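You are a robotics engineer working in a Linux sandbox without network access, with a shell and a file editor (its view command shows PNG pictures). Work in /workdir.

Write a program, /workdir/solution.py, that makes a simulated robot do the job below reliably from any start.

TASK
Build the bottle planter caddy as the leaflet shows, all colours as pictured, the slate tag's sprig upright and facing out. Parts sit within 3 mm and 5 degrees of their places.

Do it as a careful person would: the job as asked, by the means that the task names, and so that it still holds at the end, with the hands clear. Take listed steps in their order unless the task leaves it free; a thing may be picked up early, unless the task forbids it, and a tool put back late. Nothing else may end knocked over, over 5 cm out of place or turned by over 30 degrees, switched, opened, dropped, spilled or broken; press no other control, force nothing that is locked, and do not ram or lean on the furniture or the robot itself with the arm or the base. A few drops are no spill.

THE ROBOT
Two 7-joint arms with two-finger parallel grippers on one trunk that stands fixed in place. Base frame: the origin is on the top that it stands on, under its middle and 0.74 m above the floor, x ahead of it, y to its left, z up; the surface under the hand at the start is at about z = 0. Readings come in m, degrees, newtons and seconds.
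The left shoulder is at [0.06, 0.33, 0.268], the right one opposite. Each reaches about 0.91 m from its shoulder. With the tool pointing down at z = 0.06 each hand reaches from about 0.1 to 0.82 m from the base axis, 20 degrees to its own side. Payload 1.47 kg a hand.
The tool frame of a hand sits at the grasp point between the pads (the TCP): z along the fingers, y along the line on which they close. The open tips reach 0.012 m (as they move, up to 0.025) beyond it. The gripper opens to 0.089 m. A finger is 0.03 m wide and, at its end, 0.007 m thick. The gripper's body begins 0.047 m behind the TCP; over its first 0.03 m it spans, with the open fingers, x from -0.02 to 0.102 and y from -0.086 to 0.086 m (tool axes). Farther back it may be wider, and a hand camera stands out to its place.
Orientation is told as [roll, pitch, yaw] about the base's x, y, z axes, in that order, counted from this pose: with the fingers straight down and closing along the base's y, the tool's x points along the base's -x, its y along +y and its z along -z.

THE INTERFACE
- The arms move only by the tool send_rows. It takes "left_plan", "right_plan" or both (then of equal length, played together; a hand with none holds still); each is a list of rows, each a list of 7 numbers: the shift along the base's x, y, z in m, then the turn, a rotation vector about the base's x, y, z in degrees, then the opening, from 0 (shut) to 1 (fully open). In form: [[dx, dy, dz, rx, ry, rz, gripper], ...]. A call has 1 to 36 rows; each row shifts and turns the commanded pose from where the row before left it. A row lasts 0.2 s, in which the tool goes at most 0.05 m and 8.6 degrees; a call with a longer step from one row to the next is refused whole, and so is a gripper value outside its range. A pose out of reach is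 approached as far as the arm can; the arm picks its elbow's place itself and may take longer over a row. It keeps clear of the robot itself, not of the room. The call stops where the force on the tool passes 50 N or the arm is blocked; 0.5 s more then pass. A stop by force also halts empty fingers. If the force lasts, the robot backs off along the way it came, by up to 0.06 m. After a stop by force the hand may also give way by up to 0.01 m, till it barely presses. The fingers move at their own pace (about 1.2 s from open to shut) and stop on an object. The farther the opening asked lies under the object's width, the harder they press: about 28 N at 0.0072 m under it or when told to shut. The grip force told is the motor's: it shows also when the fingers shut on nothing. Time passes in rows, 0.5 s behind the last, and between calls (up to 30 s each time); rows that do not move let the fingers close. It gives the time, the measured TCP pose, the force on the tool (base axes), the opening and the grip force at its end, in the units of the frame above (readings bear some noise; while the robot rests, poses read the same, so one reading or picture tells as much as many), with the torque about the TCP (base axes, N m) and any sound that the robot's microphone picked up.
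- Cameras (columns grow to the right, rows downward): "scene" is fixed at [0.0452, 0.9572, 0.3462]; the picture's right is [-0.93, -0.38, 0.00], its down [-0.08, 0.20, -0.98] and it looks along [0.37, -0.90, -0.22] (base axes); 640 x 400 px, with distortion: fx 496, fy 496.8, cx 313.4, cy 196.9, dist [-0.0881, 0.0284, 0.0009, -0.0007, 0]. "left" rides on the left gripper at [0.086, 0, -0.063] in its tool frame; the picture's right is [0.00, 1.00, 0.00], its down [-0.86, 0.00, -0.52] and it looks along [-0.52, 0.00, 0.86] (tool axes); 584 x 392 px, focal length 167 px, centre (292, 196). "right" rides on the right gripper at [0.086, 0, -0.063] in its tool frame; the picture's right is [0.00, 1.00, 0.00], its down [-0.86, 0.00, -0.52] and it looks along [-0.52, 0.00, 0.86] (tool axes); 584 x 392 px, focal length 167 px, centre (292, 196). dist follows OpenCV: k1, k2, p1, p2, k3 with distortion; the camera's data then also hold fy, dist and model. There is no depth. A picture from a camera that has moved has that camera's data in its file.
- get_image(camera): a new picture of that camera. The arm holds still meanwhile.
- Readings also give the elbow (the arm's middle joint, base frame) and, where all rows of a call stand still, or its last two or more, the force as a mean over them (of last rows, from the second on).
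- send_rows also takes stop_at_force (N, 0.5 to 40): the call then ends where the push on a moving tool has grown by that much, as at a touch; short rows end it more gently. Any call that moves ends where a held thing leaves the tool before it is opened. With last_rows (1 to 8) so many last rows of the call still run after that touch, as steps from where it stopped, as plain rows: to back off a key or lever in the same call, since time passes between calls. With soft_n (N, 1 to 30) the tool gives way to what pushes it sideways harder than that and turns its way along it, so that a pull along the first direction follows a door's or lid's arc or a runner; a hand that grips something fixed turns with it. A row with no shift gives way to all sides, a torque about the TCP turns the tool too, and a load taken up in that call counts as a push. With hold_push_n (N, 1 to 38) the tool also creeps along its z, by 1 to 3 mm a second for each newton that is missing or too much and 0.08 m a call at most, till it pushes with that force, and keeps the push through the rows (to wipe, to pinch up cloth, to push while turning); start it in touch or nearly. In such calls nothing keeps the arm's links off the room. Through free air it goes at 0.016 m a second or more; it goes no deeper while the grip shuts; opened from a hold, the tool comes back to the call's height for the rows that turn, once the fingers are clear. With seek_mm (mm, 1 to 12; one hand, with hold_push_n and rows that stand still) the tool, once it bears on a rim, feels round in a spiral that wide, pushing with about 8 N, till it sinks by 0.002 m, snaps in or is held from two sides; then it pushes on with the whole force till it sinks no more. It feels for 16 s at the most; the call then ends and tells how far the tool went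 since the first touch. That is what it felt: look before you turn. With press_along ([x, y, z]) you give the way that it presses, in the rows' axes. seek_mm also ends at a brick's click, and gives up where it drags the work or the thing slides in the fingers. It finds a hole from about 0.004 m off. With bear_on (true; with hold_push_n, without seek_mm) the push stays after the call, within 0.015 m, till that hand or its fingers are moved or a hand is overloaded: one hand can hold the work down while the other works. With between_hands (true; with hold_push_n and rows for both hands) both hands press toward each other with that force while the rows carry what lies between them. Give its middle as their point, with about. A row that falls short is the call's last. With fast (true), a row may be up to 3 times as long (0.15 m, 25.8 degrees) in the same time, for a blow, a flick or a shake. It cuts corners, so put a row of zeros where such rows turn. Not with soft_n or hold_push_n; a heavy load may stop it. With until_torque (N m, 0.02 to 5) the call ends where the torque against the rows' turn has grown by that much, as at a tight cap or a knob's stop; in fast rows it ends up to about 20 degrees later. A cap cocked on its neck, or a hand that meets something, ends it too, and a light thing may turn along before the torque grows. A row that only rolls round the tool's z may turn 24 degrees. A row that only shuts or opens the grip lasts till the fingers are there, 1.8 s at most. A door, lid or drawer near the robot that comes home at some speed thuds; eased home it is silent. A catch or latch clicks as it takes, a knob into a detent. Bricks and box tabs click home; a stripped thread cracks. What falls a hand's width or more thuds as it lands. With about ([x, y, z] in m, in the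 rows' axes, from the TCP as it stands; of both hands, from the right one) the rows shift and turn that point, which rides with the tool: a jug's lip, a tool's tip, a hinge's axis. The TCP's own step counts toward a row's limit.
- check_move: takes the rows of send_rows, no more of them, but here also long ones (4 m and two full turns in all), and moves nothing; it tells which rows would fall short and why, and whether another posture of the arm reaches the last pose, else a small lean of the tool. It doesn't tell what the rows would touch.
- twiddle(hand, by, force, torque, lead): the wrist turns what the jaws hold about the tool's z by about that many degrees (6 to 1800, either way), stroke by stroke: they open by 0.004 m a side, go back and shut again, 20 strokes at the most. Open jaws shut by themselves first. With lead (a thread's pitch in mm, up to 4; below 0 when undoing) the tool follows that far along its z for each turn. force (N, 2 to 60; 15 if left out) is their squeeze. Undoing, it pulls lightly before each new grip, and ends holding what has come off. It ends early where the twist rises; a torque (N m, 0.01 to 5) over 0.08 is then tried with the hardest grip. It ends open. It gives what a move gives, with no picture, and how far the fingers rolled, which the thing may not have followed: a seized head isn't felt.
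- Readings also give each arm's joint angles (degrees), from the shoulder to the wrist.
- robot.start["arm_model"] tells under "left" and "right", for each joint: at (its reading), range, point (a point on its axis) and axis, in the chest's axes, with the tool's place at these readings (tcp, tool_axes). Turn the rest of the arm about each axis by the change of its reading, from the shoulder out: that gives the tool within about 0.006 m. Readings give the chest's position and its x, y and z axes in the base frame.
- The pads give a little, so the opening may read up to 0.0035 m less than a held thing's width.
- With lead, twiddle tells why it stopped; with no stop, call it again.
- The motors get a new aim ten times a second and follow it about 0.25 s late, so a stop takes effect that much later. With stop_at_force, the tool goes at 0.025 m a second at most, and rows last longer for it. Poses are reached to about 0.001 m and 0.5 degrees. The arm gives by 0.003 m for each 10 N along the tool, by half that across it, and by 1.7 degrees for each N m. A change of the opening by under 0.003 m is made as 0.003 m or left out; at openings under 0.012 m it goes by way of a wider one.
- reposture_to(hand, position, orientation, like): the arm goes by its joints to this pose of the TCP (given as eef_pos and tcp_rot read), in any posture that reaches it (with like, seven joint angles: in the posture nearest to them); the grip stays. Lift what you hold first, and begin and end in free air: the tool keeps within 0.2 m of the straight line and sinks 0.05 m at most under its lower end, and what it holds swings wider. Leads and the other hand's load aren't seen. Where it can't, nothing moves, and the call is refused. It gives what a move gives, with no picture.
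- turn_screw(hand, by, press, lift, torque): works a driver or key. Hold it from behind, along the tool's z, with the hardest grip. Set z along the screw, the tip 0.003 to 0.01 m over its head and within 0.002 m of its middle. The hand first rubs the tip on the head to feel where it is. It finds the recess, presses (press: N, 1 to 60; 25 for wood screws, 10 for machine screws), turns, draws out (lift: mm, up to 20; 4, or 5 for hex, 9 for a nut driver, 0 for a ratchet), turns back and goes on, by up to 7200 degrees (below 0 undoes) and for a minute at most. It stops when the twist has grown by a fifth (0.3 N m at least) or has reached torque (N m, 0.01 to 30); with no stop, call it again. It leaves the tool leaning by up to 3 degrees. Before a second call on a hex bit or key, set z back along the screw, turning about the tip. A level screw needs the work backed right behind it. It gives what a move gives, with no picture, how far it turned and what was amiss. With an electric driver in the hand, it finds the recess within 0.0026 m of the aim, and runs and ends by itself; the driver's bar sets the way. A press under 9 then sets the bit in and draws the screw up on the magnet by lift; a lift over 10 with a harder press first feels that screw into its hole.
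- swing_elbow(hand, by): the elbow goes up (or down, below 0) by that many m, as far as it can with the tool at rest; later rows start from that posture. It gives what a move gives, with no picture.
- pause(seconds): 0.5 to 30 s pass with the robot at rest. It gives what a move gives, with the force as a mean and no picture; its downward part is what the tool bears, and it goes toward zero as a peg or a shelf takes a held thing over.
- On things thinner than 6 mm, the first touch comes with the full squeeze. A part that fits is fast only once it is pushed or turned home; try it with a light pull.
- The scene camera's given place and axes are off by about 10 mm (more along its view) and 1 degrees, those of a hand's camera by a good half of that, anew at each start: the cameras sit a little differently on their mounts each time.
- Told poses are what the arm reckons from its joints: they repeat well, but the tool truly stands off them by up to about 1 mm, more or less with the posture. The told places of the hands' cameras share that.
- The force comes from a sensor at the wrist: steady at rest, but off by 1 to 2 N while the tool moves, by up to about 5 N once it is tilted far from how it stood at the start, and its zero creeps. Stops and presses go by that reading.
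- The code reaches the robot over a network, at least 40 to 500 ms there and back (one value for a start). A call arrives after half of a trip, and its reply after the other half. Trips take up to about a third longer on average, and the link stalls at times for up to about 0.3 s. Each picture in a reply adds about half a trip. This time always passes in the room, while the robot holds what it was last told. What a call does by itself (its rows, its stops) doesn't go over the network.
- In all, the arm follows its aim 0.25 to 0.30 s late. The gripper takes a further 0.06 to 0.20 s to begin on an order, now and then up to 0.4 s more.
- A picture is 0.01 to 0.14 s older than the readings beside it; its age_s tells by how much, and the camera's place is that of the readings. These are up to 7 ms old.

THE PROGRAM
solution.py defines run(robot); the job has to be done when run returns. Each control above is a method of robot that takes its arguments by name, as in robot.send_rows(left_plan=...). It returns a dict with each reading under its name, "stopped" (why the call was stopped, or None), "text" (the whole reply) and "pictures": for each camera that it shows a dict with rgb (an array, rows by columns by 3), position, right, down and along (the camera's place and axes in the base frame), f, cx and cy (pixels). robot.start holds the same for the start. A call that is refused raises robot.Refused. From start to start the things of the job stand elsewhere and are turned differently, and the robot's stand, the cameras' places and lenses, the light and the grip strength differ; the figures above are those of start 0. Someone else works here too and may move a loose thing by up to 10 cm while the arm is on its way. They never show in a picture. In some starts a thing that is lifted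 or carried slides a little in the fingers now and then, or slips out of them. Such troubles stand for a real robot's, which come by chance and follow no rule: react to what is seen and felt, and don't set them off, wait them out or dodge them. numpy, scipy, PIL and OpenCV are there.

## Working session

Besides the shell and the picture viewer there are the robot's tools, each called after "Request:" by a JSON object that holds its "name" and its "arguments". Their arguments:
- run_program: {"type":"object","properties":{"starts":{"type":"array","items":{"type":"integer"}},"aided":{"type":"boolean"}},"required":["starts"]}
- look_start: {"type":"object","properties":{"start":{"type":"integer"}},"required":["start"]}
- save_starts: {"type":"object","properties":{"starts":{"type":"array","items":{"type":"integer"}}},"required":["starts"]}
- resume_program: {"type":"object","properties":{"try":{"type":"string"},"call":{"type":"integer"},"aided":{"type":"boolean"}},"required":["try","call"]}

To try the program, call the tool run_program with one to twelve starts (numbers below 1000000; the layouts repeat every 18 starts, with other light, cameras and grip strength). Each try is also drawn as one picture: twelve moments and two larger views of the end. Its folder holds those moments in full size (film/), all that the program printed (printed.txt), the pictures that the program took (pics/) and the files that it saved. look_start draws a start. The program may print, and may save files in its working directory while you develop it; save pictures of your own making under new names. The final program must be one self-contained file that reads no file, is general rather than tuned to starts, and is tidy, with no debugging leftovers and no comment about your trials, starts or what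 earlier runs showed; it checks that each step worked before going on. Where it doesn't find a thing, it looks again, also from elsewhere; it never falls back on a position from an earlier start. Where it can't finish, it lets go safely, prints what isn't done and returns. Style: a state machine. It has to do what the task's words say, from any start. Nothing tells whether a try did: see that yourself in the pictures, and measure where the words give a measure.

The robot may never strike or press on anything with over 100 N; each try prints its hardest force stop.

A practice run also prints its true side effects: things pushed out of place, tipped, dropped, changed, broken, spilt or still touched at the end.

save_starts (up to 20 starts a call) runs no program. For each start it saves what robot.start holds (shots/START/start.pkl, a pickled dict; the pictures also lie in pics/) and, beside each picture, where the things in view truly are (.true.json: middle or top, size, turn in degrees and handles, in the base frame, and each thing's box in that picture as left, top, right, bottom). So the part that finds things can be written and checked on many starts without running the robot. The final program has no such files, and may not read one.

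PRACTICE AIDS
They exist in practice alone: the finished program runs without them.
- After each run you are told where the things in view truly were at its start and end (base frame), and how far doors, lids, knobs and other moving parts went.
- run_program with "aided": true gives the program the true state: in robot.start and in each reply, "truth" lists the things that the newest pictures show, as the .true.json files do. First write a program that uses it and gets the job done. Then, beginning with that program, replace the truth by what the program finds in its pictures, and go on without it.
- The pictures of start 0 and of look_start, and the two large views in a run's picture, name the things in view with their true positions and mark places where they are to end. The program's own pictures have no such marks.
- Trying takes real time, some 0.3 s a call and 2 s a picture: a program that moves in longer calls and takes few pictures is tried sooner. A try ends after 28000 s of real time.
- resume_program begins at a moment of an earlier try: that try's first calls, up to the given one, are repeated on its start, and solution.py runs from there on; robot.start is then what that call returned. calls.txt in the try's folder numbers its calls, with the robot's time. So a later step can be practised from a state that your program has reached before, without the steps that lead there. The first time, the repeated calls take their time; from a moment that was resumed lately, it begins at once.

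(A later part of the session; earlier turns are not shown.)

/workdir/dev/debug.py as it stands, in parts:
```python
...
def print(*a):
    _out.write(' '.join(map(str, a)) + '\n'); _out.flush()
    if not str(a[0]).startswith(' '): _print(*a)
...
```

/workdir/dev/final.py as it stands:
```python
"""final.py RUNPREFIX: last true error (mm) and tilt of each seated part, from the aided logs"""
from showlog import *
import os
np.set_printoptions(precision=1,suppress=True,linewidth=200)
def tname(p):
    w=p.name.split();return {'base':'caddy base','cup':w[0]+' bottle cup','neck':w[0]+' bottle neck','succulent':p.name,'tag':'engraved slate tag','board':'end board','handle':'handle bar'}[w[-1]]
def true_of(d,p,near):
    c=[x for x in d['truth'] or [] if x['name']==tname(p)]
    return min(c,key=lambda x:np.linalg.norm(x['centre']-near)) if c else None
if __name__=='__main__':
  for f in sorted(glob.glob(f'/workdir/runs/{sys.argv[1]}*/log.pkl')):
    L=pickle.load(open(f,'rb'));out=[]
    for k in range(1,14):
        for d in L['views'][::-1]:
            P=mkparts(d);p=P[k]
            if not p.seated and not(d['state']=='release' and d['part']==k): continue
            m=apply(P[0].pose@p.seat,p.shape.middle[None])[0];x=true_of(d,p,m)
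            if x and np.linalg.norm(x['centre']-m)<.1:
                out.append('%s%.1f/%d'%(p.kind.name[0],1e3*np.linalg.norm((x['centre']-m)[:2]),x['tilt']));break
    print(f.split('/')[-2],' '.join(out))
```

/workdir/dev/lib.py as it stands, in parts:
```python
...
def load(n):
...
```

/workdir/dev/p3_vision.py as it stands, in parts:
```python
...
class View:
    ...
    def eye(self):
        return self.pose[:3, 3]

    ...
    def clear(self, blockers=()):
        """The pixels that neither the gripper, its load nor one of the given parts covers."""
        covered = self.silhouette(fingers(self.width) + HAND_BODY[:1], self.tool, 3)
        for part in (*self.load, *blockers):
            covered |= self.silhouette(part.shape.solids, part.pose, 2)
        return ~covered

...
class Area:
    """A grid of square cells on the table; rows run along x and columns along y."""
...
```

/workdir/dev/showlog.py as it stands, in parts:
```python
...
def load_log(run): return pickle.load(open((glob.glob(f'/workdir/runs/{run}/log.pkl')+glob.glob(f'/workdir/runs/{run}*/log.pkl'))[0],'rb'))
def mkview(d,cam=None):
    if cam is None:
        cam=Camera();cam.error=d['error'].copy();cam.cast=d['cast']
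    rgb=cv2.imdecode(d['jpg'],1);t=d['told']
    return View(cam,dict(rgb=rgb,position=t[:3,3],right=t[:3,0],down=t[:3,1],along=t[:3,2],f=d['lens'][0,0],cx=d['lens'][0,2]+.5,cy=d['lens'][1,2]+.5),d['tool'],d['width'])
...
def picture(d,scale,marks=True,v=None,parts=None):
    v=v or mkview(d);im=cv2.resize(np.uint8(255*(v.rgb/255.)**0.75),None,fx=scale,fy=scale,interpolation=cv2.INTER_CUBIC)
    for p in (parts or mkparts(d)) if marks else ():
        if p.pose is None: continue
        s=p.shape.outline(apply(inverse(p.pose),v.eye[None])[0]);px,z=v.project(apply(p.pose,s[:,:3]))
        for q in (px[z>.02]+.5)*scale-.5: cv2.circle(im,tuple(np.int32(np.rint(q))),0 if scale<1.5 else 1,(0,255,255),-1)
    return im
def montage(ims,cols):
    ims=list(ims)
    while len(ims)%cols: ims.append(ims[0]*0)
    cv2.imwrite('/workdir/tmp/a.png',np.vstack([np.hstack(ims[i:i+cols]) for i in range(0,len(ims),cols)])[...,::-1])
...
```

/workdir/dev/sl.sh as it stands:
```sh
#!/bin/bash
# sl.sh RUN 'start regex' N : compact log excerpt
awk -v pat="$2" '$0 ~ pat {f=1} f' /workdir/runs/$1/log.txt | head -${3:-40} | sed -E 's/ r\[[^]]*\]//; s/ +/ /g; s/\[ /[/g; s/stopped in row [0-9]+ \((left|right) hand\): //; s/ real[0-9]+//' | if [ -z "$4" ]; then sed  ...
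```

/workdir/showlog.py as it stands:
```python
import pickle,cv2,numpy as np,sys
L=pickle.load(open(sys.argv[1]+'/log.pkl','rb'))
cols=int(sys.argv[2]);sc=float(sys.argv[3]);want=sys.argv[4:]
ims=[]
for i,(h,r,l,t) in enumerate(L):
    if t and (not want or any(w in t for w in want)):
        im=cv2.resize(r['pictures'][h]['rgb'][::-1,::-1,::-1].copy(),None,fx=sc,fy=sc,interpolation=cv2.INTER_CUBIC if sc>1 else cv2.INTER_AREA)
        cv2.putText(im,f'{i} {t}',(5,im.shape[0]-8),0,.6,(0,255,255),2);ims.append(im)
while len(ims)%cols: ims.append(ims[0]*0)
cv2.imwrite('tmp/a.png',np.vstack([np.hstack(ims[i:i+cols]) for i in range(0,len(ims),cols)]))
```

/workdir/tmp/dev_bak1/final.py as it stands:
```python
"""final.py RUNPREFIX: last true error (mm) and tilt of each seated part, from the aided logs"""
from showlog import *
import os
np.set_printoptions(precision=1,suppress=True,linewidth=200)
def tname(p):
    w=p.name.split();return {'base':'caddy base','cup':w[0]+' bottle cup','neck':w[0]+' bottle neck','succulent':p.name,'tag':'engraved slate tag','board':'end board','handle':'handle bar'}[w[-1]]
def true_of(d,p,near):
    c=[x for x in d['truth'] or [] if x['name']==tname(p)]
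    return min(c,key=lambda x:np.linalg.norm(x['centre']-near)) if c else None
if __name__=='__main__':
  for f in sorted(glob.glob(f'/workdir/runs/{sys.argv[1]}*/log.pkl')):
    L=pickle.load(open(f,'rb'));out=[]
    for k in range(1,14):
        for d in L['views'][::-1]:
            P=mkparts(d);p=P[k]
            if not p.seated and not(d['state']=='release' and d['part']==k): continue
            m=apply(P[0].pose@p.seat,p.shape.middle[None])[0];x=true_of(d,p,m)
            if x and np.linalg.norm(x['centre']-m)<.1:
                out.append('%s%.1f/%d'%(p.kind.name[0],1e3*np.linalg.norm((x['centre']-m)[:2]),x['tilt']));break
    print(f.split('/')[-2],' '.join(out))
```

Request:
{"name": "run_program", "arguments": {"starts": [16,1,3,8,9], "aided": true}}

```text
start 16: the program ran to its end; ended at 838 s after 558 calls; force stops 0; side effects: none; picture: runs/018_start16/film.png
truly, at the start (base frame, m): caddy base middle [0.201, 0.487, 0.017], turned -21.0 degrees; green bottle cup middle [0.063, 0.643, 0.035], turned -172.0 degrees; green bottle neck middle [0.549, 0.792, 0.04], turned 113.0 degrees; green succulent middle [0.401, 0.299, 0.031], turned -119.0 degrees; amber bottle cup middle [0.444, 0.715, 0.035], turned -89.0 degrees; amber bottle neck middle [0.275, 0.836, 0.04], turned -178.0 degrees; purple succulent middle [0.225, 0.299, 0.031], turned 24.0 degrees; blue bottle cup middle [0.212, 0.672, 0.035], turned 19.0 degrees; blue bottle neck middle [0.399, 0.899, 0.04], turned -158.0 degrees; yellow succulent middle [0.161, 0.144, 0.031], turned -32.0 degrees; end board middle [0.365, 0.2, 0.115], turned 0.0 degrees; end board middle [0.435, 0.2, 0.115], turned 0.0 degrees; handle bar middle [0.408, 0.511, 0.019], turned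 89.0 degrees; engraved slate tag middle [0.295, 0.2, 0.037], turned -90.0 degrees; red lantern pane middle [0.442, 0.092, 0.071], turned -90.0 degrees; green lantern pane middle [0.392, 0.092, 0.071], turned -90.0 degrees
truly, at the end (base frame, m): caddy base middle [0.201, 0.49, 0.017], turned -19.0 degrees; blue bottle neck middle [0.269, 0.475, 0.071], turned -177.0 degrees; yellow succulent middle [0.27, 0.476, 0.111], turned 108.0 degrees; end board middle [0.317, 0.451, 0.117], turned -19.0 degrees; end board middle [0.085, 0.529, 0.117], turned 161.0 degrees; handle bar middle [0.201, 0.49, 0.207], turned 161.0 degrees; engraved slate tag middle [0.189, 0.453, 0.039], turned -18.0 degrees
slate tag: the fingers met something on their way down
slate tag: the fingers met something on their way down
The caddy is built.
sim 837.7 MB 578 cpu 98 real 733 views 130

start 1: the program ran to its end; ended at 849 s after 567 calls; force stops 0; side effects: none; picture: runs/018_start1/film.png
truly, at the start (base frame, m): caddy base middle [0.294, 0.026, 0.017], turned -91.0 degrees; green bottle cup middle [0.092, 0.148, 0.035], turned 61.0 degrees; green bottle neck middle [0.298, 0.398, 0.04], turned -25.0 degrees; green succulent middle [0.344, -0.184, 0.031], turned 89.0 degrees; amber bottle cup middle [0.187, 0.106, 0.035], turned 171.0 degrees; amber bottle neck middle [0.201, 0.338, 0.04], turned 23.0 degrees; purple succulent middle [0.151, -0.018, 0.031], turned 43.0 degrees; blue bottle cup middle [0.381, 0.212, 0.035], turned -85.0 degrees; blue bottle neck middle [0.5, 0.343, 0.04], turned -155.0 degrees; yellow succulent middle [0.179, -0.139, 0.031], turned -78.0 degrees; end board middle [0.365, -0.3, 0.115], turned 0.0 degrees;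 end board middle [0.435, -0.3, 0.115], turned 0.0 degrees; handle bar middle [0.412, -0.026, 0.019], turned -93.0 degrees; engraved slate tag middle [0.295, -0.3, 0.037], turned -90.0 degrees; planter leaflet middle [0.614, 0.016, 0.133], turned -93.0 degrees; red lantern pane middle [0.442, -0.408, 0.071], turned -90.0 degrees
truly, at the end (base frame, m): caddy base middle [0.294, 0.026, 0.017], turned -91.0 degrees; green bottle cup middle [0.303, 0.096, 0.049], turned 100.0 degrees; green bottle neck middle [0.303, 0.096, 0.071], turned -85.0 degrees; green succulent middle [0.303, 0.096, 0.111], turned 108.0 degrees; amber bottle cup middle [0.302, 0.026, 0.049], turned -100.0 degrees; amber bottle neck middle [0.302, 0.026, 0.071], turned -38.0 degrees; purple succulent middle [0.301, 0.026, 0.111], turned 71.0 degrees; blue bottle cup middle [0.3, -0.044, 0.049], turned -116.0 degrees; blue bottle neck middle [0.3, -0.045, 0.072], turned 144.0 degrees; yellow succulent middle [0.3, -0.044, 0.111], turned -59.0 degrees; end board middle [0.296, 0.148, 0.117], turned 89.0 degrees; end board middle [0.292, -0.096, 0.117], turned 89.0 degrees; handle bar middle [0.294, 0.027, 0.207], turned -91.0 degrees; engraved slate tag middle [0.254, 0.027, 0.039], turned -91.0 degrees; grooved post middle [0.393, -0.82, 0.075], turned -90.0 degrees; lantern base middle [0.335, -0.67, 0.081], turned -90.0 degrees
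truly, parts that move: door lever turns from 0 (shut) to 40 (open) degrees: -0 at the start, -0 to -0 on the way, -0 at the end
The caddy is built.
sim 849.3 MB 569 cpu 76 real 714 views 128

start 3: the program ran to its end; ended at 908 s after 524 calls; force stops 4, the hardest at 50 N; side effects: none; picture: runs/018_start3/film.png
truly, at the start (base frame, m): caddy base middle [0.275, 0.034, 0.017], turned -88.0 degrees; green bottle cup middle [0.234, 0.456, 0.035], turned -172.0 degrees; green bottle neck middle [0.483, 0.358, 0.04], turned 83.0 degrees; green succulent middle [0.394, -0.137, 0.031], turned 153.0 degrees; amber bottle cup middle [0.376, 0.503, 0.035], turned 172.0 degrees; amber bottle neck middle [0.148, 0.202, 0.04], turned 59.0 degrees; purple succulent middle [0.143, -0.053, 0.031], turned 61.0 degrees; blue bottle cup middle [0.359, 0.257, 0.035], turned 93.0 degrees; blue bottle neck middle [0.208, 0.291, 0.04], turned -135.0 degrees; yellow succulent middle [0.586, -0.213, 0.031], turned -42.0 degrees; end board middle [0.315, -0.25, 0.115], turned 0.0 degrees; end board middle [0.385, -0.25, 0.115], turned 0.0 degrees; handle bar middle [0.406, 0.062, 0.019], turned -83.0 degrees; engraved slate tag middle [0.245, -0.25, 0.037], turned -90.0 degrees; red lantern pane middle [0.392, -0.358, 0.071], turned -90.0 degrees; green lantern pane middle [0.342, -0.358, 0.071], turned -90.0 degrees
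truly, at the end (base frame, m): caddy base middle [0.275, 0.034, 0.017], turned -88.0 degrees; green bottle cup middle [0.28, 0.105, 0.049], turned 100.0 degrees; green bottle neck middle [0.281, 0.105, 0.071], turned 35.0 degrees; green succulent middle [0.28, 0.105, 0.111], turned 164.0 degrees; amber bottle cup middle [0.283, 0.034, 0.049], turned 94.0 degrees; amber bottle neck middle [0.283, 0.034, 0.072], turned 60.0 degrees; purple succulent middle [0.283, 0.034, 0.111], turned 83.0 degrees; blue bottle cup middle [0.285, -0.036, 0.049], turned 119.0 degrees; blue bottle neck middle [0.285, -0.036, 0.072], turned 177.0 degrees; yellow succulent middle [0.563, -0.222, 0.024], turned -62.0 degrees; end board middle [0.315, -0.25, 0.115], turned 0.0 degrees; end board middle [0.385, -0.25, 0.115], turned 0.0 degrees; handle bar middle [0.406, 0.062, 0.019], turned -83.0 degrees; engraved slate tag middle [0.245, -0.25, 0.037], turned -90.0 degrees; red lantern pane middle [0.392, -0.358, 0.071], turned -90.0 degrees; planter leaflet middle [0.574, 0.06, 0.133], turned -90.0 degrees
truly, parts that move: door lever turns from 0 (shut) to 40 (open) degrees: -0 at the start, -0 to -0 on the way, -0 at the end
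e (out of reach)
yellow succulent: the right hand did not arrive (out of reach)
yellow succulent: the right hand did not arrive (out of reach)
yellow succulent: the right hand did not arrive (stopped in row 18 (right hand): the force on the tool passed its limit at 50 N (the readings are from after the stop); the commanded pose is now the measured one)
yellow succulent: the right hand did not arrive (out of reach)
yellow succulent: the right hand did not arrive (out of reach)
yellow succulent: the right hand did not arrive (out of reach)
yellow succulent: the right hand did not arrive (out of reach)
yellow succulent: the right hand did not arrive (out of reach)
yellow succulent: the right hand did not arrive (out of reach)
yellow succulent: the right hand did not arrive (out of reach)
yellow succulent: the right hand did not arrive (out of reach)
yellow succulent: the right hand did not arrive (stopped in row 18 (right hand): the force on the tool passed its limit at 50 N (the readings are from after the stop); the commanded pose is now the measured one)
yellow succulent: the right hand did not arrive (stopped in row 18 (right hand): the force on the tool passed its limit at 50 N (the readings are from after the stop); the commanded pose is now the measured one)
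yellow succulent: the right hand did not arrive (stopped in row 18 (right hand): the force on the tool passed its limit at 50 N (the readings are from after the stop); the commanded pose is now the measured one)
yellow succulent: the right hand did not arrive (out of reach)
yellow succulent: the right hand did not arrive (out of reach)
yellow succulent: the right hand did not arrive (out of reach)
yellow succulent: the right hand did not arrive (out of reach)
yellow succulent: the right hand did not arrive (out of reach)
yellow succulent: the right hand did not arrive (out of reach)
yellow succulent: the right hand did not arrive (out of reach)
yellow succulent: the right hand did not arrive (out of reach)
yellow succulent: the right hand did not arrive (out of reach)
yellow succulent: the right hand did not arrive (out of reach)
yellow succulent: the right hand did not arrive (out of reach)
yellow succulent: the right hand did not arrive (out of reach)
yellow succulent: the right hand did not arrive (out of reach)
yellow succulent: the right hand did not arrive (out of reach)
Not done: yellow succulent, slate tag, left end board, right end board, handle.
sim 907.5 MB 571 cpu 83 real 673 views 110

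start 8: the program ran to its end; ended at 1084 s after 603 calls; force stops 0; side effects: none; picture: runs/018_start8/film.png
truly, at the start (base frame, m): caddy base middle [0.307, 0.017, 0.017], turned -92.0 degrees; green bottle cup middle [0.178, 0.018, 0.035], turned 122.0 degrees; green bottle neck middle [0.283, 0.407, 0.04], turned -173.0 degrees; green succulent middle [0.186, -0.174, 0.031], turned 19.0 degrees; amber bottle cup middle [0.394, 0.208, 0.035], turned -81.0 degrees; amber bottle neck middle [0.182, 0.149, 0.04], turned -157.0 degrees; purple succulent middle [0.527, -0.314, 0.031], turned 150.0 degrees; blue bottle cup middle [0.056, 0.211, 0.035], turned -176.0 degrees; blue bottle neck middle [0.546, 0.269, 0.04], turned -24.0 degrees; yellow succulent middle [0.152, -0.082, 0.031], turned -79.0 degrees; end board middle [0.344, -0.284, 0.115], turned -4.0 degrees; end board middle [0.414, -0.289, 0.115], turned -4.0 degrees; handle bar middle [0.429, 0.019, 0.019], turned -94.0 degrees; engraved slate tag middle [0.275, -0.279, 0.037], turned -94.0 degrees; blue lantern pane middle [0.342, -0.408, 0.071], turned -90.0 degrees; green lantern pane middle [0.392, -0.408, 0.071], turned -90.0 degrees
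truly, at the end (base frame, m): caddy base middle [0.307, 0.017, 0.017], turned -92.0 degrees; green bottle cup middle [0.318, 0.087, 0.049], turned 152.0 degrees; green bottle neck middle [0.317, 0.087, 0.071], turned 126.0 degrees; green succulent middle [0.317, 0.087, 0.111], turned 27.0 degrees; amber bottle cup middle [0.315, 0.017, 0.049], turned -83.0 degrees; amber bottle neck middle [0.315, 0.017, 0.071], turned -150.0 degrees; purple succulent middle [0.315, 0.017, 0.111], turned -152.0 degrees; blue bottle cup middle [0.313, -0.053, 0.049], turned -138.0 degrees; blue bottle neck middle [0.313, -0.053, 0.071], turned -76.0 degrees; yellow succulent middle [0.313, -0.053, 0.111], turned -101.0 degrees; end board middle [0.312, 0.139, 0.117], turned 88.0 degrees; end board middle [0.303, -0.105, 0.117], turned 88.0 degrees; handle bar middle [0.307, 0.018, 0.207], turned -92.0 degrees; engraved slate tag middle [0.268, 0.019, 0.039], turned -92.0 degrees; grooved post middle [0.392, -0.82, 0.075], turned -90.0 degrees; lantern base middle [0.335, -0.67, 0.081], turned -90.0 degrees
truly, parts that move: door lever turns from 0 (shut) to 40 (open) degrees: -0 at the start, -0 to -0 on the way, -0 at the end
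green cup: it does not seem to sit in its place
blue cup: it does not seem to sit in its place
The caddy is built.
sim 1083.6 MB 571 cpu 75 real 832 views 134

start 9: the program ran to its end; ended at 913 s after 628 calls; force stops 0; side effects: none; picture: runs/018_start9/film.png
truly, at the start (base frame, m): caddy base middle [0.31, 0.11, 0.017], turned -90.0 degrees; green bottle cup middle [0.408, 0.327, 0.035], turned -87.0 degrees; green bottle neck middle [0.288, 0.489, 0.04], turned -178.0 degrees; green succulent middle [0.414, -0.074, 0.031], turned -141.0 degrees; amber bottle cup middle [0.428, 0.524, 0.035], turned 48.0 degrees; amber bottle neck middle [0.198, 0.372, 0.04], turned 165.0 degrees; purple succulent middle [0.204, 0.019, 0.031], turned -89.0 degrees; blue bottle cup middle [0.176, 0.134, 0.035], turned 97.0 degrees; blue bottle neck middle [0.193, 0.239, 0.04], turned -174.0 degrees; yellow succulent middle [0.155, -0.095, 0.031], turned 134.0 degrees; end board middle [0.365, -0.2, 0.115], turned 0.0 degrees; end board middle [0.435, -0.2, 0.115], turned 0.0 degrees; handle bar middle [0.424, 0.132, 0.019], turned 82.0 degrees; engraved slate tag middle [0.295, -0.2, 0.037], turned -90.0 degrees; red lantern pane middle [0.442, -0.308, 0.071], turned -90.0 degrees; green lantern pane middle [0.392, -0.308, 0.071], turned -90.0 degrees
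truly, at the end (base frame, m): caddy base middle [0.31, 0.11, 0.017], turned -90.0 degrees; green bottle cup middle [0.318, 0.18, 0.049], turned -116.0 degrees; green bottle neck middle [0.318, 0.18, 0.071], turned 111.0 degrees; green succulent middle [0.319, 0.18, 0.111], turned -122.0 degrees; amber bottle cup middle [0.318, 0.11, 0.049], turned -22.0 degrees; amber bottle neck middle [0.318, 0.11, 0.072], turned 105.0 degrees; purple succulent middle [0.318, 0.11, 0.111], turned -70.0 degrees; blue bottle cup middle [0.318, 0.039, 0.049], turned 107.0 degrees; blue bottle neck middle [0.318, 0.039, 0.072], turned 166.0 degrees; yellow succulent middle [0.318, 0.039, 0.111], turned 165.0 degrees; end board middle [0.31, 0.232, 0.117], turned 90.0 degrees; end board middle [0.31, -0.012, 0.117], turned 90.0 degrees; handle bar middle [0.31, 0.11, 0.207], turned 90.0 degrees; engraved slate tag middle [0.271, 0.111, 0.039], turned -90.0 degrees; grooved post middle [0.392, -0.72, 0.075], turned -90.0 degrees
truly, parts that move: door lever turns from 0 (shut) to 40 (open) degrees: -0 at the start, -0 to -0 on the way, -0 at the end
The caddy is built.
sim 912.5 MB 577 cpu 79 real 790 views 154
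```

```bash
cd /workdir/dev; python3 final.py 018; W=220 ./sl.sh 018_start3 '\[choose\] blue neck' 75 j
```

```text
018_start1 c1.4/0 c1.4/0 c1.6/0 n1.4/0 n1.3/0 n2.5/1 s1.4/1 s1.8/1 s1.6/1 t1.5/0 e1.5/0 e1.5/0
018_start16 c0.4/0 c0.3/0 c1.1/0 n0.4/0 n0.3/0 n1.3/0 s0.4/0 s0.8/1 s0.3/1 t0.6/0 e0.6/0 e0.6/0
018_start3 c1.0/0 c0.9/0 c0.6/0 n1.7/1 n1.0/1 n0.7/1 s1.1/3 s1.1/1
018_start8 c1.2/0 c0.8/0 c1.2/0 n0.6/1 n0.8/0 n1.2/0 s0.6/1 s0.8/1 s1.1/1 t0.6/0 e1.4/0 e1.2/0
018_start9 c0.3/0 c0.3/0 c0.7/0 n0.4/0 n0.3/1 n0.7/0 s0.9/1 s0.4/1 s0.7/1 t1.3/0 e0.4/0 e0.3/0awk: warning: escape sequence `\[' treated as plain `['
awk: warning: escape sequence `\]' treated as plain `]'
```

```bash
cd /workdir/dev; W=240 ./sl.sh 018_start3 'plan. yellow succ' 50 j
```

```text
 [plan] yellow succulent t688
 #403 t691 l n5 d[0. 0. 188.7] g89 -> p[280.9 35.7 379.3] w88.7 F[-0.1 -0.5 -0.1] j[49 -21 2 113 1 86 -6] 
 #404 t696 l n21 d[-195.7 583.2 0.7] g89 -> p[85.2 617.6 380. ] w88.7 F[-0.2 -0.5 0.2] j[-18 -51 -35 121 -28 103 35] 
 #405 reposture_to l -> p[85.2 617.5 380.2] j[-42 -41 -25 122 -16 95 20] 
 #406 reposture_to l -> p[85.3 617.3 380.7] j[-65 -36 -12 123 -7 92 8] 
 #407 t701 l n4 d[11.2 131.1 -0.7] g89 -> p[95.2 748.5 380.3] w88.7 F[-0.2 -0.5 0.1] j[-62 -11 -19 103 -3 87 3] 
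 #408 reposture_to l -> p[94.8 748. 380.8] j[-82 -10 -2 103 0 87 0] 
 #409 t704 r n4 d[-11.5 129.2 0. ] g89 -> p[85.5 -618.7 380.5] w88.7 F[-0.1 0.6 0.3] j[-81 -35 -2 123 -1 91 1] 
 #410 check every row is in reac
 #411 check every row is in reac
 option right 2.8 open 0.066 [[541.0, 12.0, 61.0, 78.0, 10.0, -2.0], [369.0, 52.0, 141.0, 70.0, 9.0, -4.0]]
 [approach] yellow succulent t704
 #412 t709 r n19 d[503.1 402.6 0. ] g89 -> p[588.8 -216.5 381.2] w88.7 F[0.9 -0.1 0.2] j[-34 18 52 77 -4 88 107] 
 #413 reposture_to r -> p[589.1 -216.9 381.7] j[-15 14 28 76 3 88 101] 
 #414 reposture_to r -> p[588.8 -217. 381.4] j[4 12 3 76 9 89 97] 
 #415 t714 r n7 d[-0.2 0.9 -266.8] g89 -> p[589.5 -215.9 114.8] w88.7 F[0.3 0.4 0.4] j[5 20 3 111 11 47 91] 
 #416 view 97
 seen yellow succulent 0.3 0.28 [-1. 1. -0.1]
 [grip] yellow succulent t714
 #417 t716 r n3 d[-1.8 0.8 -10. ] g66 -> p[586.2 -215.1 104.9] w66.0 F[0.3 0.2 0.3] j[5 20 3 112 12 46 90] 
 #418 t719 r n12 d[1.5 -0. -44.3] g66 F5 -> p[588.6 -215. 60.5] w66.0 F[0.3 0.2 0.3] j[5 25 3 112 13 41 89] 
 #419 t720 r n1 d[-0.6 -0.1 0.1] g66 F5 -> p[588.6 -215.1 60.6] w66.0 F[0.1 0.3 0.2] j[5 25 3 113 13 40 88] 
 #420 t721 r n1 d[-0.6 -0. 0. ] g66 F5 -> p[587.2 -214.7 60.5] w66.0 F[0.4 0.3 0.1] j[5 25 3 113 13 40 89] 
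 #421 t723 r n1 d[0. 0. 0.] g38 -> p[587.2 -214.8 60.7] w50.0 F[0.1 0.3 0.5] j[5 25 3 113 13 40 89] 
 #422 view 98
 #423 t726 r n10 d[0. 0. 99.1] g38 -> p[587.2 -215.5 159.7] w50.0 F[0.1 0.2 -0.1] j[6 16 2 109 11 53 91] 
 [carry] yellow succulent t726
 #424 check every row is in reac
 #425 t728 r n5 d[0. 0. 127.2] g38 -> p[587.4 -215.5 286.9] w38.1 F[0.2 0.1 -0.3] j[6 10 2 95 10 72 95] the held thing left the tool; the commanded pose is now the
 !! ['heard: thud']
yellow succulent: the right hand did not arrive (the held thing left the tool; the commanded pose is now the measured one)
 [recover] yellow succulent t728
 #426 t730 r n1 d[0. 0. 0.] g59 -> p[587.5 -215.4 287. ] w58.8 F[0.4 0.2 0.1] j[6 10 2 95 10 72 95] 
 #427 t731 r n2 d[0. 0. 10.] g59 -> p[587.3 -215.3 297.3] w58.8 F[0.2 0.3 0.2] j[6 10 2 93 10 74 95] 
 [choose] yellow succulent t731
 [search] yellow succulent t731
 #428 t732 r n3 d[0.5 2. 0. ] g89 -> p[588. -213.6 296.8] w88.7 F[0.6 0.5 -0.1] j[11 12 1 90 0 77 120] 
 #429 t734 r n2 d[-0.2 0.3 -66.8] g89 -> p[587.9 -212.7 230.2] w88.7 F[0.2 0.6 0.7] j[11 13 1 99 0 67 120] 
 #430 view 99
 #431 t735 r n2 d[0. 0. 59.8] g89 -> p[587.7 -212.9 289.1] w88.7 F[0.1 0.7 -0.5] j[11 12 1 91 0 76 120] 
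 #432 t740 r n18 d[0.1 -0.4 0.9] g89 -> p[581.5 -218.2 285.9] w88.7 F[-27. -7.8 -3.1] j[16 9 -5 96 1 72 0] 
yellow succulent: the right hand did not arrive (out of reach)
 [recover] yellow succulent t740
 #433 t741 r n2 d[0. 0. 10.] g89 -> p[579.3 -218.1 288.6] w88.7 F[-27.7 -7.5 -10.8] j[16 10 -5 94 1 74 0] 
yellow succulent: the right hand did not arrive (out of reach)
 [recover] yellow succulent t741
 #434 t742 r n2 d[0. 0. 10.] g89 -> p[577.5 -218. 292.9] w88.7 F[-29.4 -7.3 -15. ] j[16 10 -5 92 1 77 0] 
 [choose] yellow succulent t742
 [search] yellow succulent t742
 #435 t746 r n18 d[10.3 4.7 0. ] g89 -> p[598.6 -208.2 310. ] w88.7 F[0. 0.5 0.1] j[25 15 -15 83 3 81 116] 
```

View /workdir/runs/018_start3/film.png

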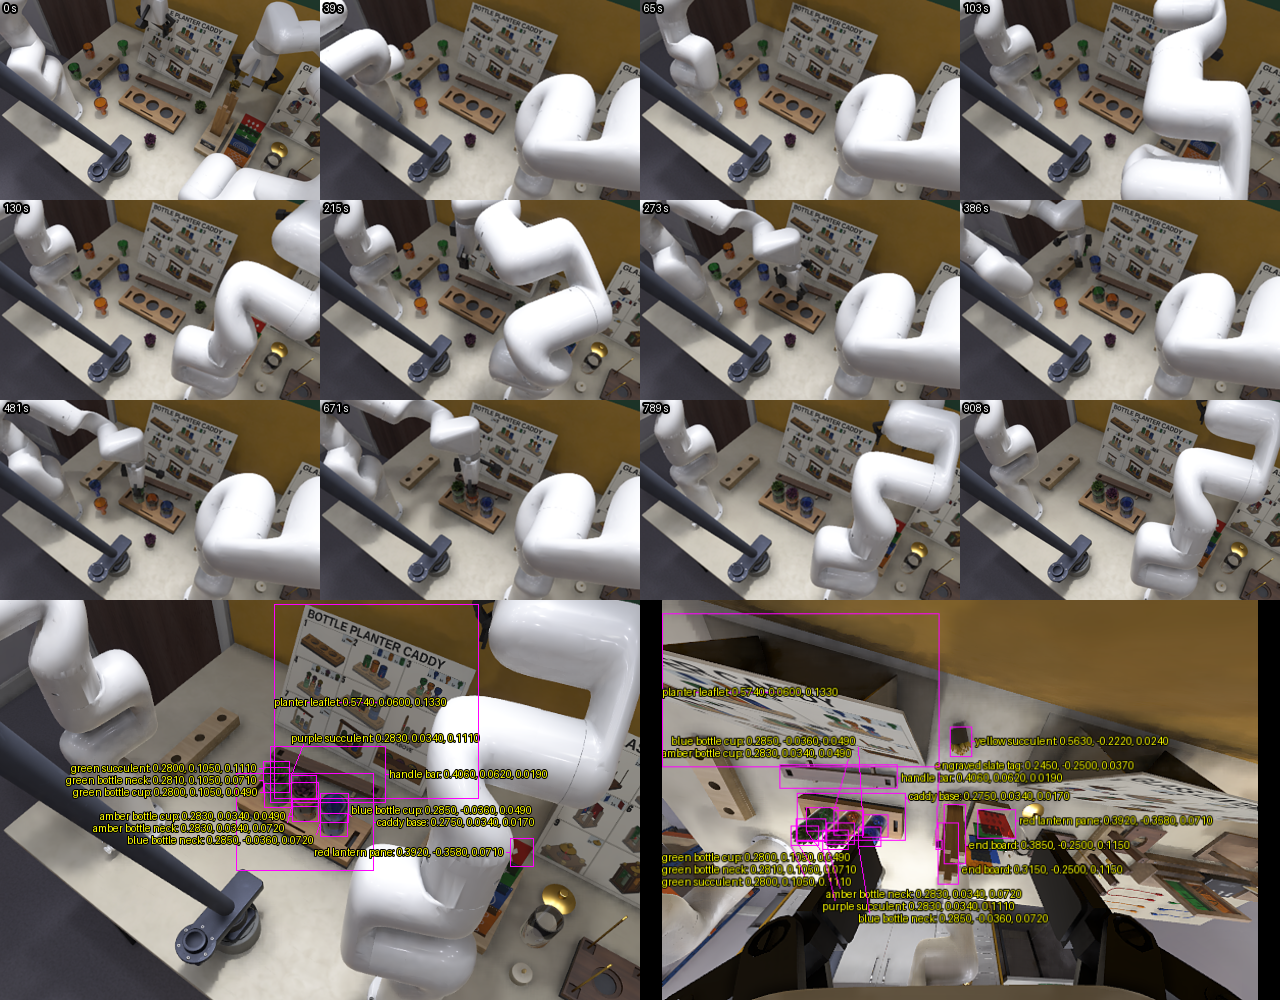

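```bash
cd /workdir/dev; cat showlog.py
```

```text
"""showlog.py RUN cols scale idx... : montage of logged views with the believed poses drawn"""
import sys,pickle,cv2,numpy as np,glob
exec(''.join(open(f).read() for f in sorted(glob.glob('/workdir/dev/p[0-9]_*.py'))))
def load_log(run): return pickle.load(open((glob.glob(f'/workdir/runs/{run}/log.pkl')+glob.glob(f'/workdir/runs/{run}*/log.pkl'))[0],'rb'))
def mkview(d,cam=None):
    if cam is None:
        cam=Camera();cam.error=d['error'].copy();cam.cast=d['cast']
    rgb=cv2.imdecode(d['jpg'],1);t=d['told']
    return View(cam,dict(rgb=rgb,position=t[:3,3],right=t[:3,0],down=t[:3,1],along=t[:3,2],f=d['lens'][0,0],cx=d['lens'][0,2]+.5,cy=d['lens'][1,2]+.5),d['tool'],d['width'])
def mkparts(d):
    parts=leaflet_parts()
    for p,T,s,m in zip(parts,d['poses'],d['seated'],d['merits']): p.pose,p.seated,p.merit=T,s,m
    return parts
def picture(d,scale,marks=True,v=None,parts=None):
    v=v or mkview(d);im=cv2.resize(np.uint8(255*(v.rgb/255.)**0.75),None,fx=scale,fy=scale,interpolation=cv2.INTER_CUBIC)
    for p in (parts or mkparts(d)) if marks else ():
        if p.pose is None: continue
        s=p.shape.outline(apply(inverse(p.pose),v.eye[None])[0]);px,z=v.project(apply(p.pose,s[:,:3]))
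        for q in (px[z>.02]+.5)*scale-.5: cv2.circle(im,tuple(np.int32(np.rint(q))),0 if scale<1.5 else 1,(0,255,255),-1)
    return im
def montage(ims,cols):
    ims=list(ims)
    while len(ims)%cols: ims.append(ims[0]*0)
    cv2.imwrite('/workdir/tmp/a.png',np.vstack([np.hstack(ims[i:i+cols]) for i in range(0,len(ims),cols)])[...,::-1])
if __name__=='__main__':
    L=load_log(sys.argv[1]);ims=[]
    for a in sys.argv[4:]:
        d=L['views'][int(a.rstrip('n'))];im=picture(d,float(sys.argv[3]),not a.endswith('n'));cv2.putText(im,f"{a} {d['state']}",(4,14),0,.5,(255,0,0),1);ims.append(im)
    montage(ims,int(sys.argv[2]))
```

```bash
cd /workdir/dev; cat lib.py | head -60; python3 - <<'E'
import json,glob
for n in range(18):
    d={}
    for f in glob.glob(f'/workdir/shots/{n}/pics/*.true.json'):
        t=json.load(open(f))
        t=t if isinstance(t,list) else t.get('things',t)
        for x in t: d[x['name']]=x
    def c(k): 
        x=d.get(k); return None if x is None else [round(v,3) for v in x.get('centre',x.get('middle'))[:2]]
    print(n,c('engraved slate tag'),c('planter leaflet'),c('red lantern pane'),c('green lantern pane'),c('lantern base'), max([(round(x['centre'][0],3),k) for k,x in d.items() if 'centre' in x and ('succ' in k or 'bottle' in k)]))
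E
```

```text
"""offline helpers"""
import glob,pickle,time,sys,os
D=os.path.dirname(os.path.abspath(__file__))
for f in sorted(glob.glob(D+'/p[0-9]_*.py')): exec(compile(open(f).read(),f,'exec'))
np.set_printoptions(precision=2,suppress=True,linewidth=170)
def load(n):
    f=sorted(glob.glob(f'/workdir/runs/00[89]_start{n}/survey.pkl')+glob.glob(f'/workdir/runs/010_start{n}/survey.pkl'))[-1]
    st,L=pickle.load(open(f,'rb'));T={}
    for h,p,l,t in L:
        for x in t or []:
            if 'size' in x and 'centre' in x: T[(x['name'],tuple(x['centre']))]=x
    cams={h:Camera() for h in('left','right')}
    V=[View(cams[h],p,shift(*l[h+'_eef_pos'])@turn('xyz',l[h+'_tcp_rot'])@TOOL_DOWN,l[h+'_grip_width']) for h,p,l,t in L]
    return st,cams,V,list(T.values())
def truth_of(T,part):
    w=part.name.split();k={'base':'caddy base','cup':w[0]+' bottle cup','neck':w[0]+' bottle neck','succulent':part.name,'tag':'engraved slate tag','board':'end board','handle':'handle bar'}[w[-1]]
    return [t for t in T if t['name']==k]
def draw(view,items,sc=2):
    im=cv2.resize(view.rgb,None,fx=sc,fy=sc,interpolation=cv2.INTER_CUBIC)
    for shape,frame in items:
        s=shape.outline(apply(inverse(frame),view.eye[None])[0]);u,d=view.project(apply(frame,s[:,:3]))
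        for p in u[d>.02]: cv2.circle(im,(int((p[0]+.5)*sc),int((p[1]+.5)*sc)),1 if sc>2 else 0,(255,0,255),-1)
    return im
def save(ims,cols,name='a'):
    ims=list(ims)
    while len(ims)%cols: ims.append(ims[0]*0)
    cv2.imwrite(f'/workdir/tmp/{name}.png',np.vstack([np.hstack(ims[i:i+cols]) for i in range(0,len(ims),cols)])[...,::-1])
0 [0.295, -0.3] None [0.442, -0.408] [0.392, -0.408] None (0.582, 'green succulent')
1 [0.295, -0.3] [0.614, 0.016] [0.442, -0.408] None None (0.5, 'blue bottle neck')
2 [0.261, -0.235] [0.576, 0.071] None None None (0.487, 'amber bottle cup')
3 [0.245, -0.25] None [0.392, -0.358] [0.342, -0.358] None (0.586, 'yellow succulent')
4 [0.29, 0.216] None None [0.392, 0.092] None (0.532, 'green succulent')
5 [0.295, -0.2] None [0.442, -0.308] None None (0.527, 'blue bottle neck')
6 [0.295, 0.2] None None [0.392, 0.092] None (0.465, 'amber bottle cup')
7 [0.295, -0.1] None [0.442, -0.208] [0.392, -0.208] None (0.537, 'purple succulent')
8 [0.275, -0.279] None None [0.392, -0.408] None (0.546, 'blue bottle neck')
9 [0.295, -0.2] None [0.442, -0.308] [0.392, -0.308] None (0.428, 'amber bottle cup')
10 [0.299, -0.294] None None [0.392, -0.408] None (0.483, 'green bottle neck')
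11 [0.295, -0.2] None [0.442, -0.308] [0.392, -0.308] None (0.592, 'yellow succulent')
12 [0.295, -0.3] None [0.442, -0.408] [0.392, -0.408] None (0.633, 'green bottle cup')
13 [0.311, -0.088] [0.631, 0.17] [0.442, -0.208] None None (0.567, 'green bottle cup')
14 [0.295, -0.3] None [0.442, -0.408] [0.392, -0.408] None (0.579, 'green succulent')
15 [0.188, -0.188] None [0.442, -0.308] [0.392, -0.308] None (0.528, 'yellow succulent')
16 [0.295, 0.2] None [0.442, 0.092] [0.392, 0.092] None (0.549, 'green bottle neck')
17 [0.283, -0.086] None [0.442, -0.208] [0.392, -0.208] None (0.576, 'green bottle cup')
```

```bash
cd /workdir/dev; cat > t19.py <<'E'
from showlog import *
ims=[]
for run in sys.argv[1:]:
    L=load_log(run);V=[mkview(d) for d in L['views'] if d['state']=='survey'][:31]
    A=Area((0.35,-0.8),(0.95,1.2),0.002)
    acc=[]
    for v in V:
        if v.eye[0]<0.38: continue
        w=A.picture(v,np.float32(v.clear()),0)>0.99
        im=np.float32(A.picture(v,v.rgb,0));
        away=np.hypot(A.x-v.eye[0],A.y-v.eye[1])
        acc.append((np.where(w,away,9),im))
    k=np.argmin([a for a,_ in acc],0);im=np.take_along_axis(np.array([i for _,i in acc]),k[None,...,None],0)[0]
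    im=np.uint8(255*(im/255)**.7)[::-1,::-1].copy()
    for x in (0.6,0.7,0.8): cv2.putText(im,'- %.1f'%x,(0,int((0.95-x)/0.002)+4),0,.5,(255,0,0),1)
    cv2.putText(im,run,(60,14),0,.5,(255,0,0),1)
    ims.append(im)
montage(ims,1)
E
python3 t19.py 018_start3 018_start1 018_start16 018_start9
```

```text
(no output)
```

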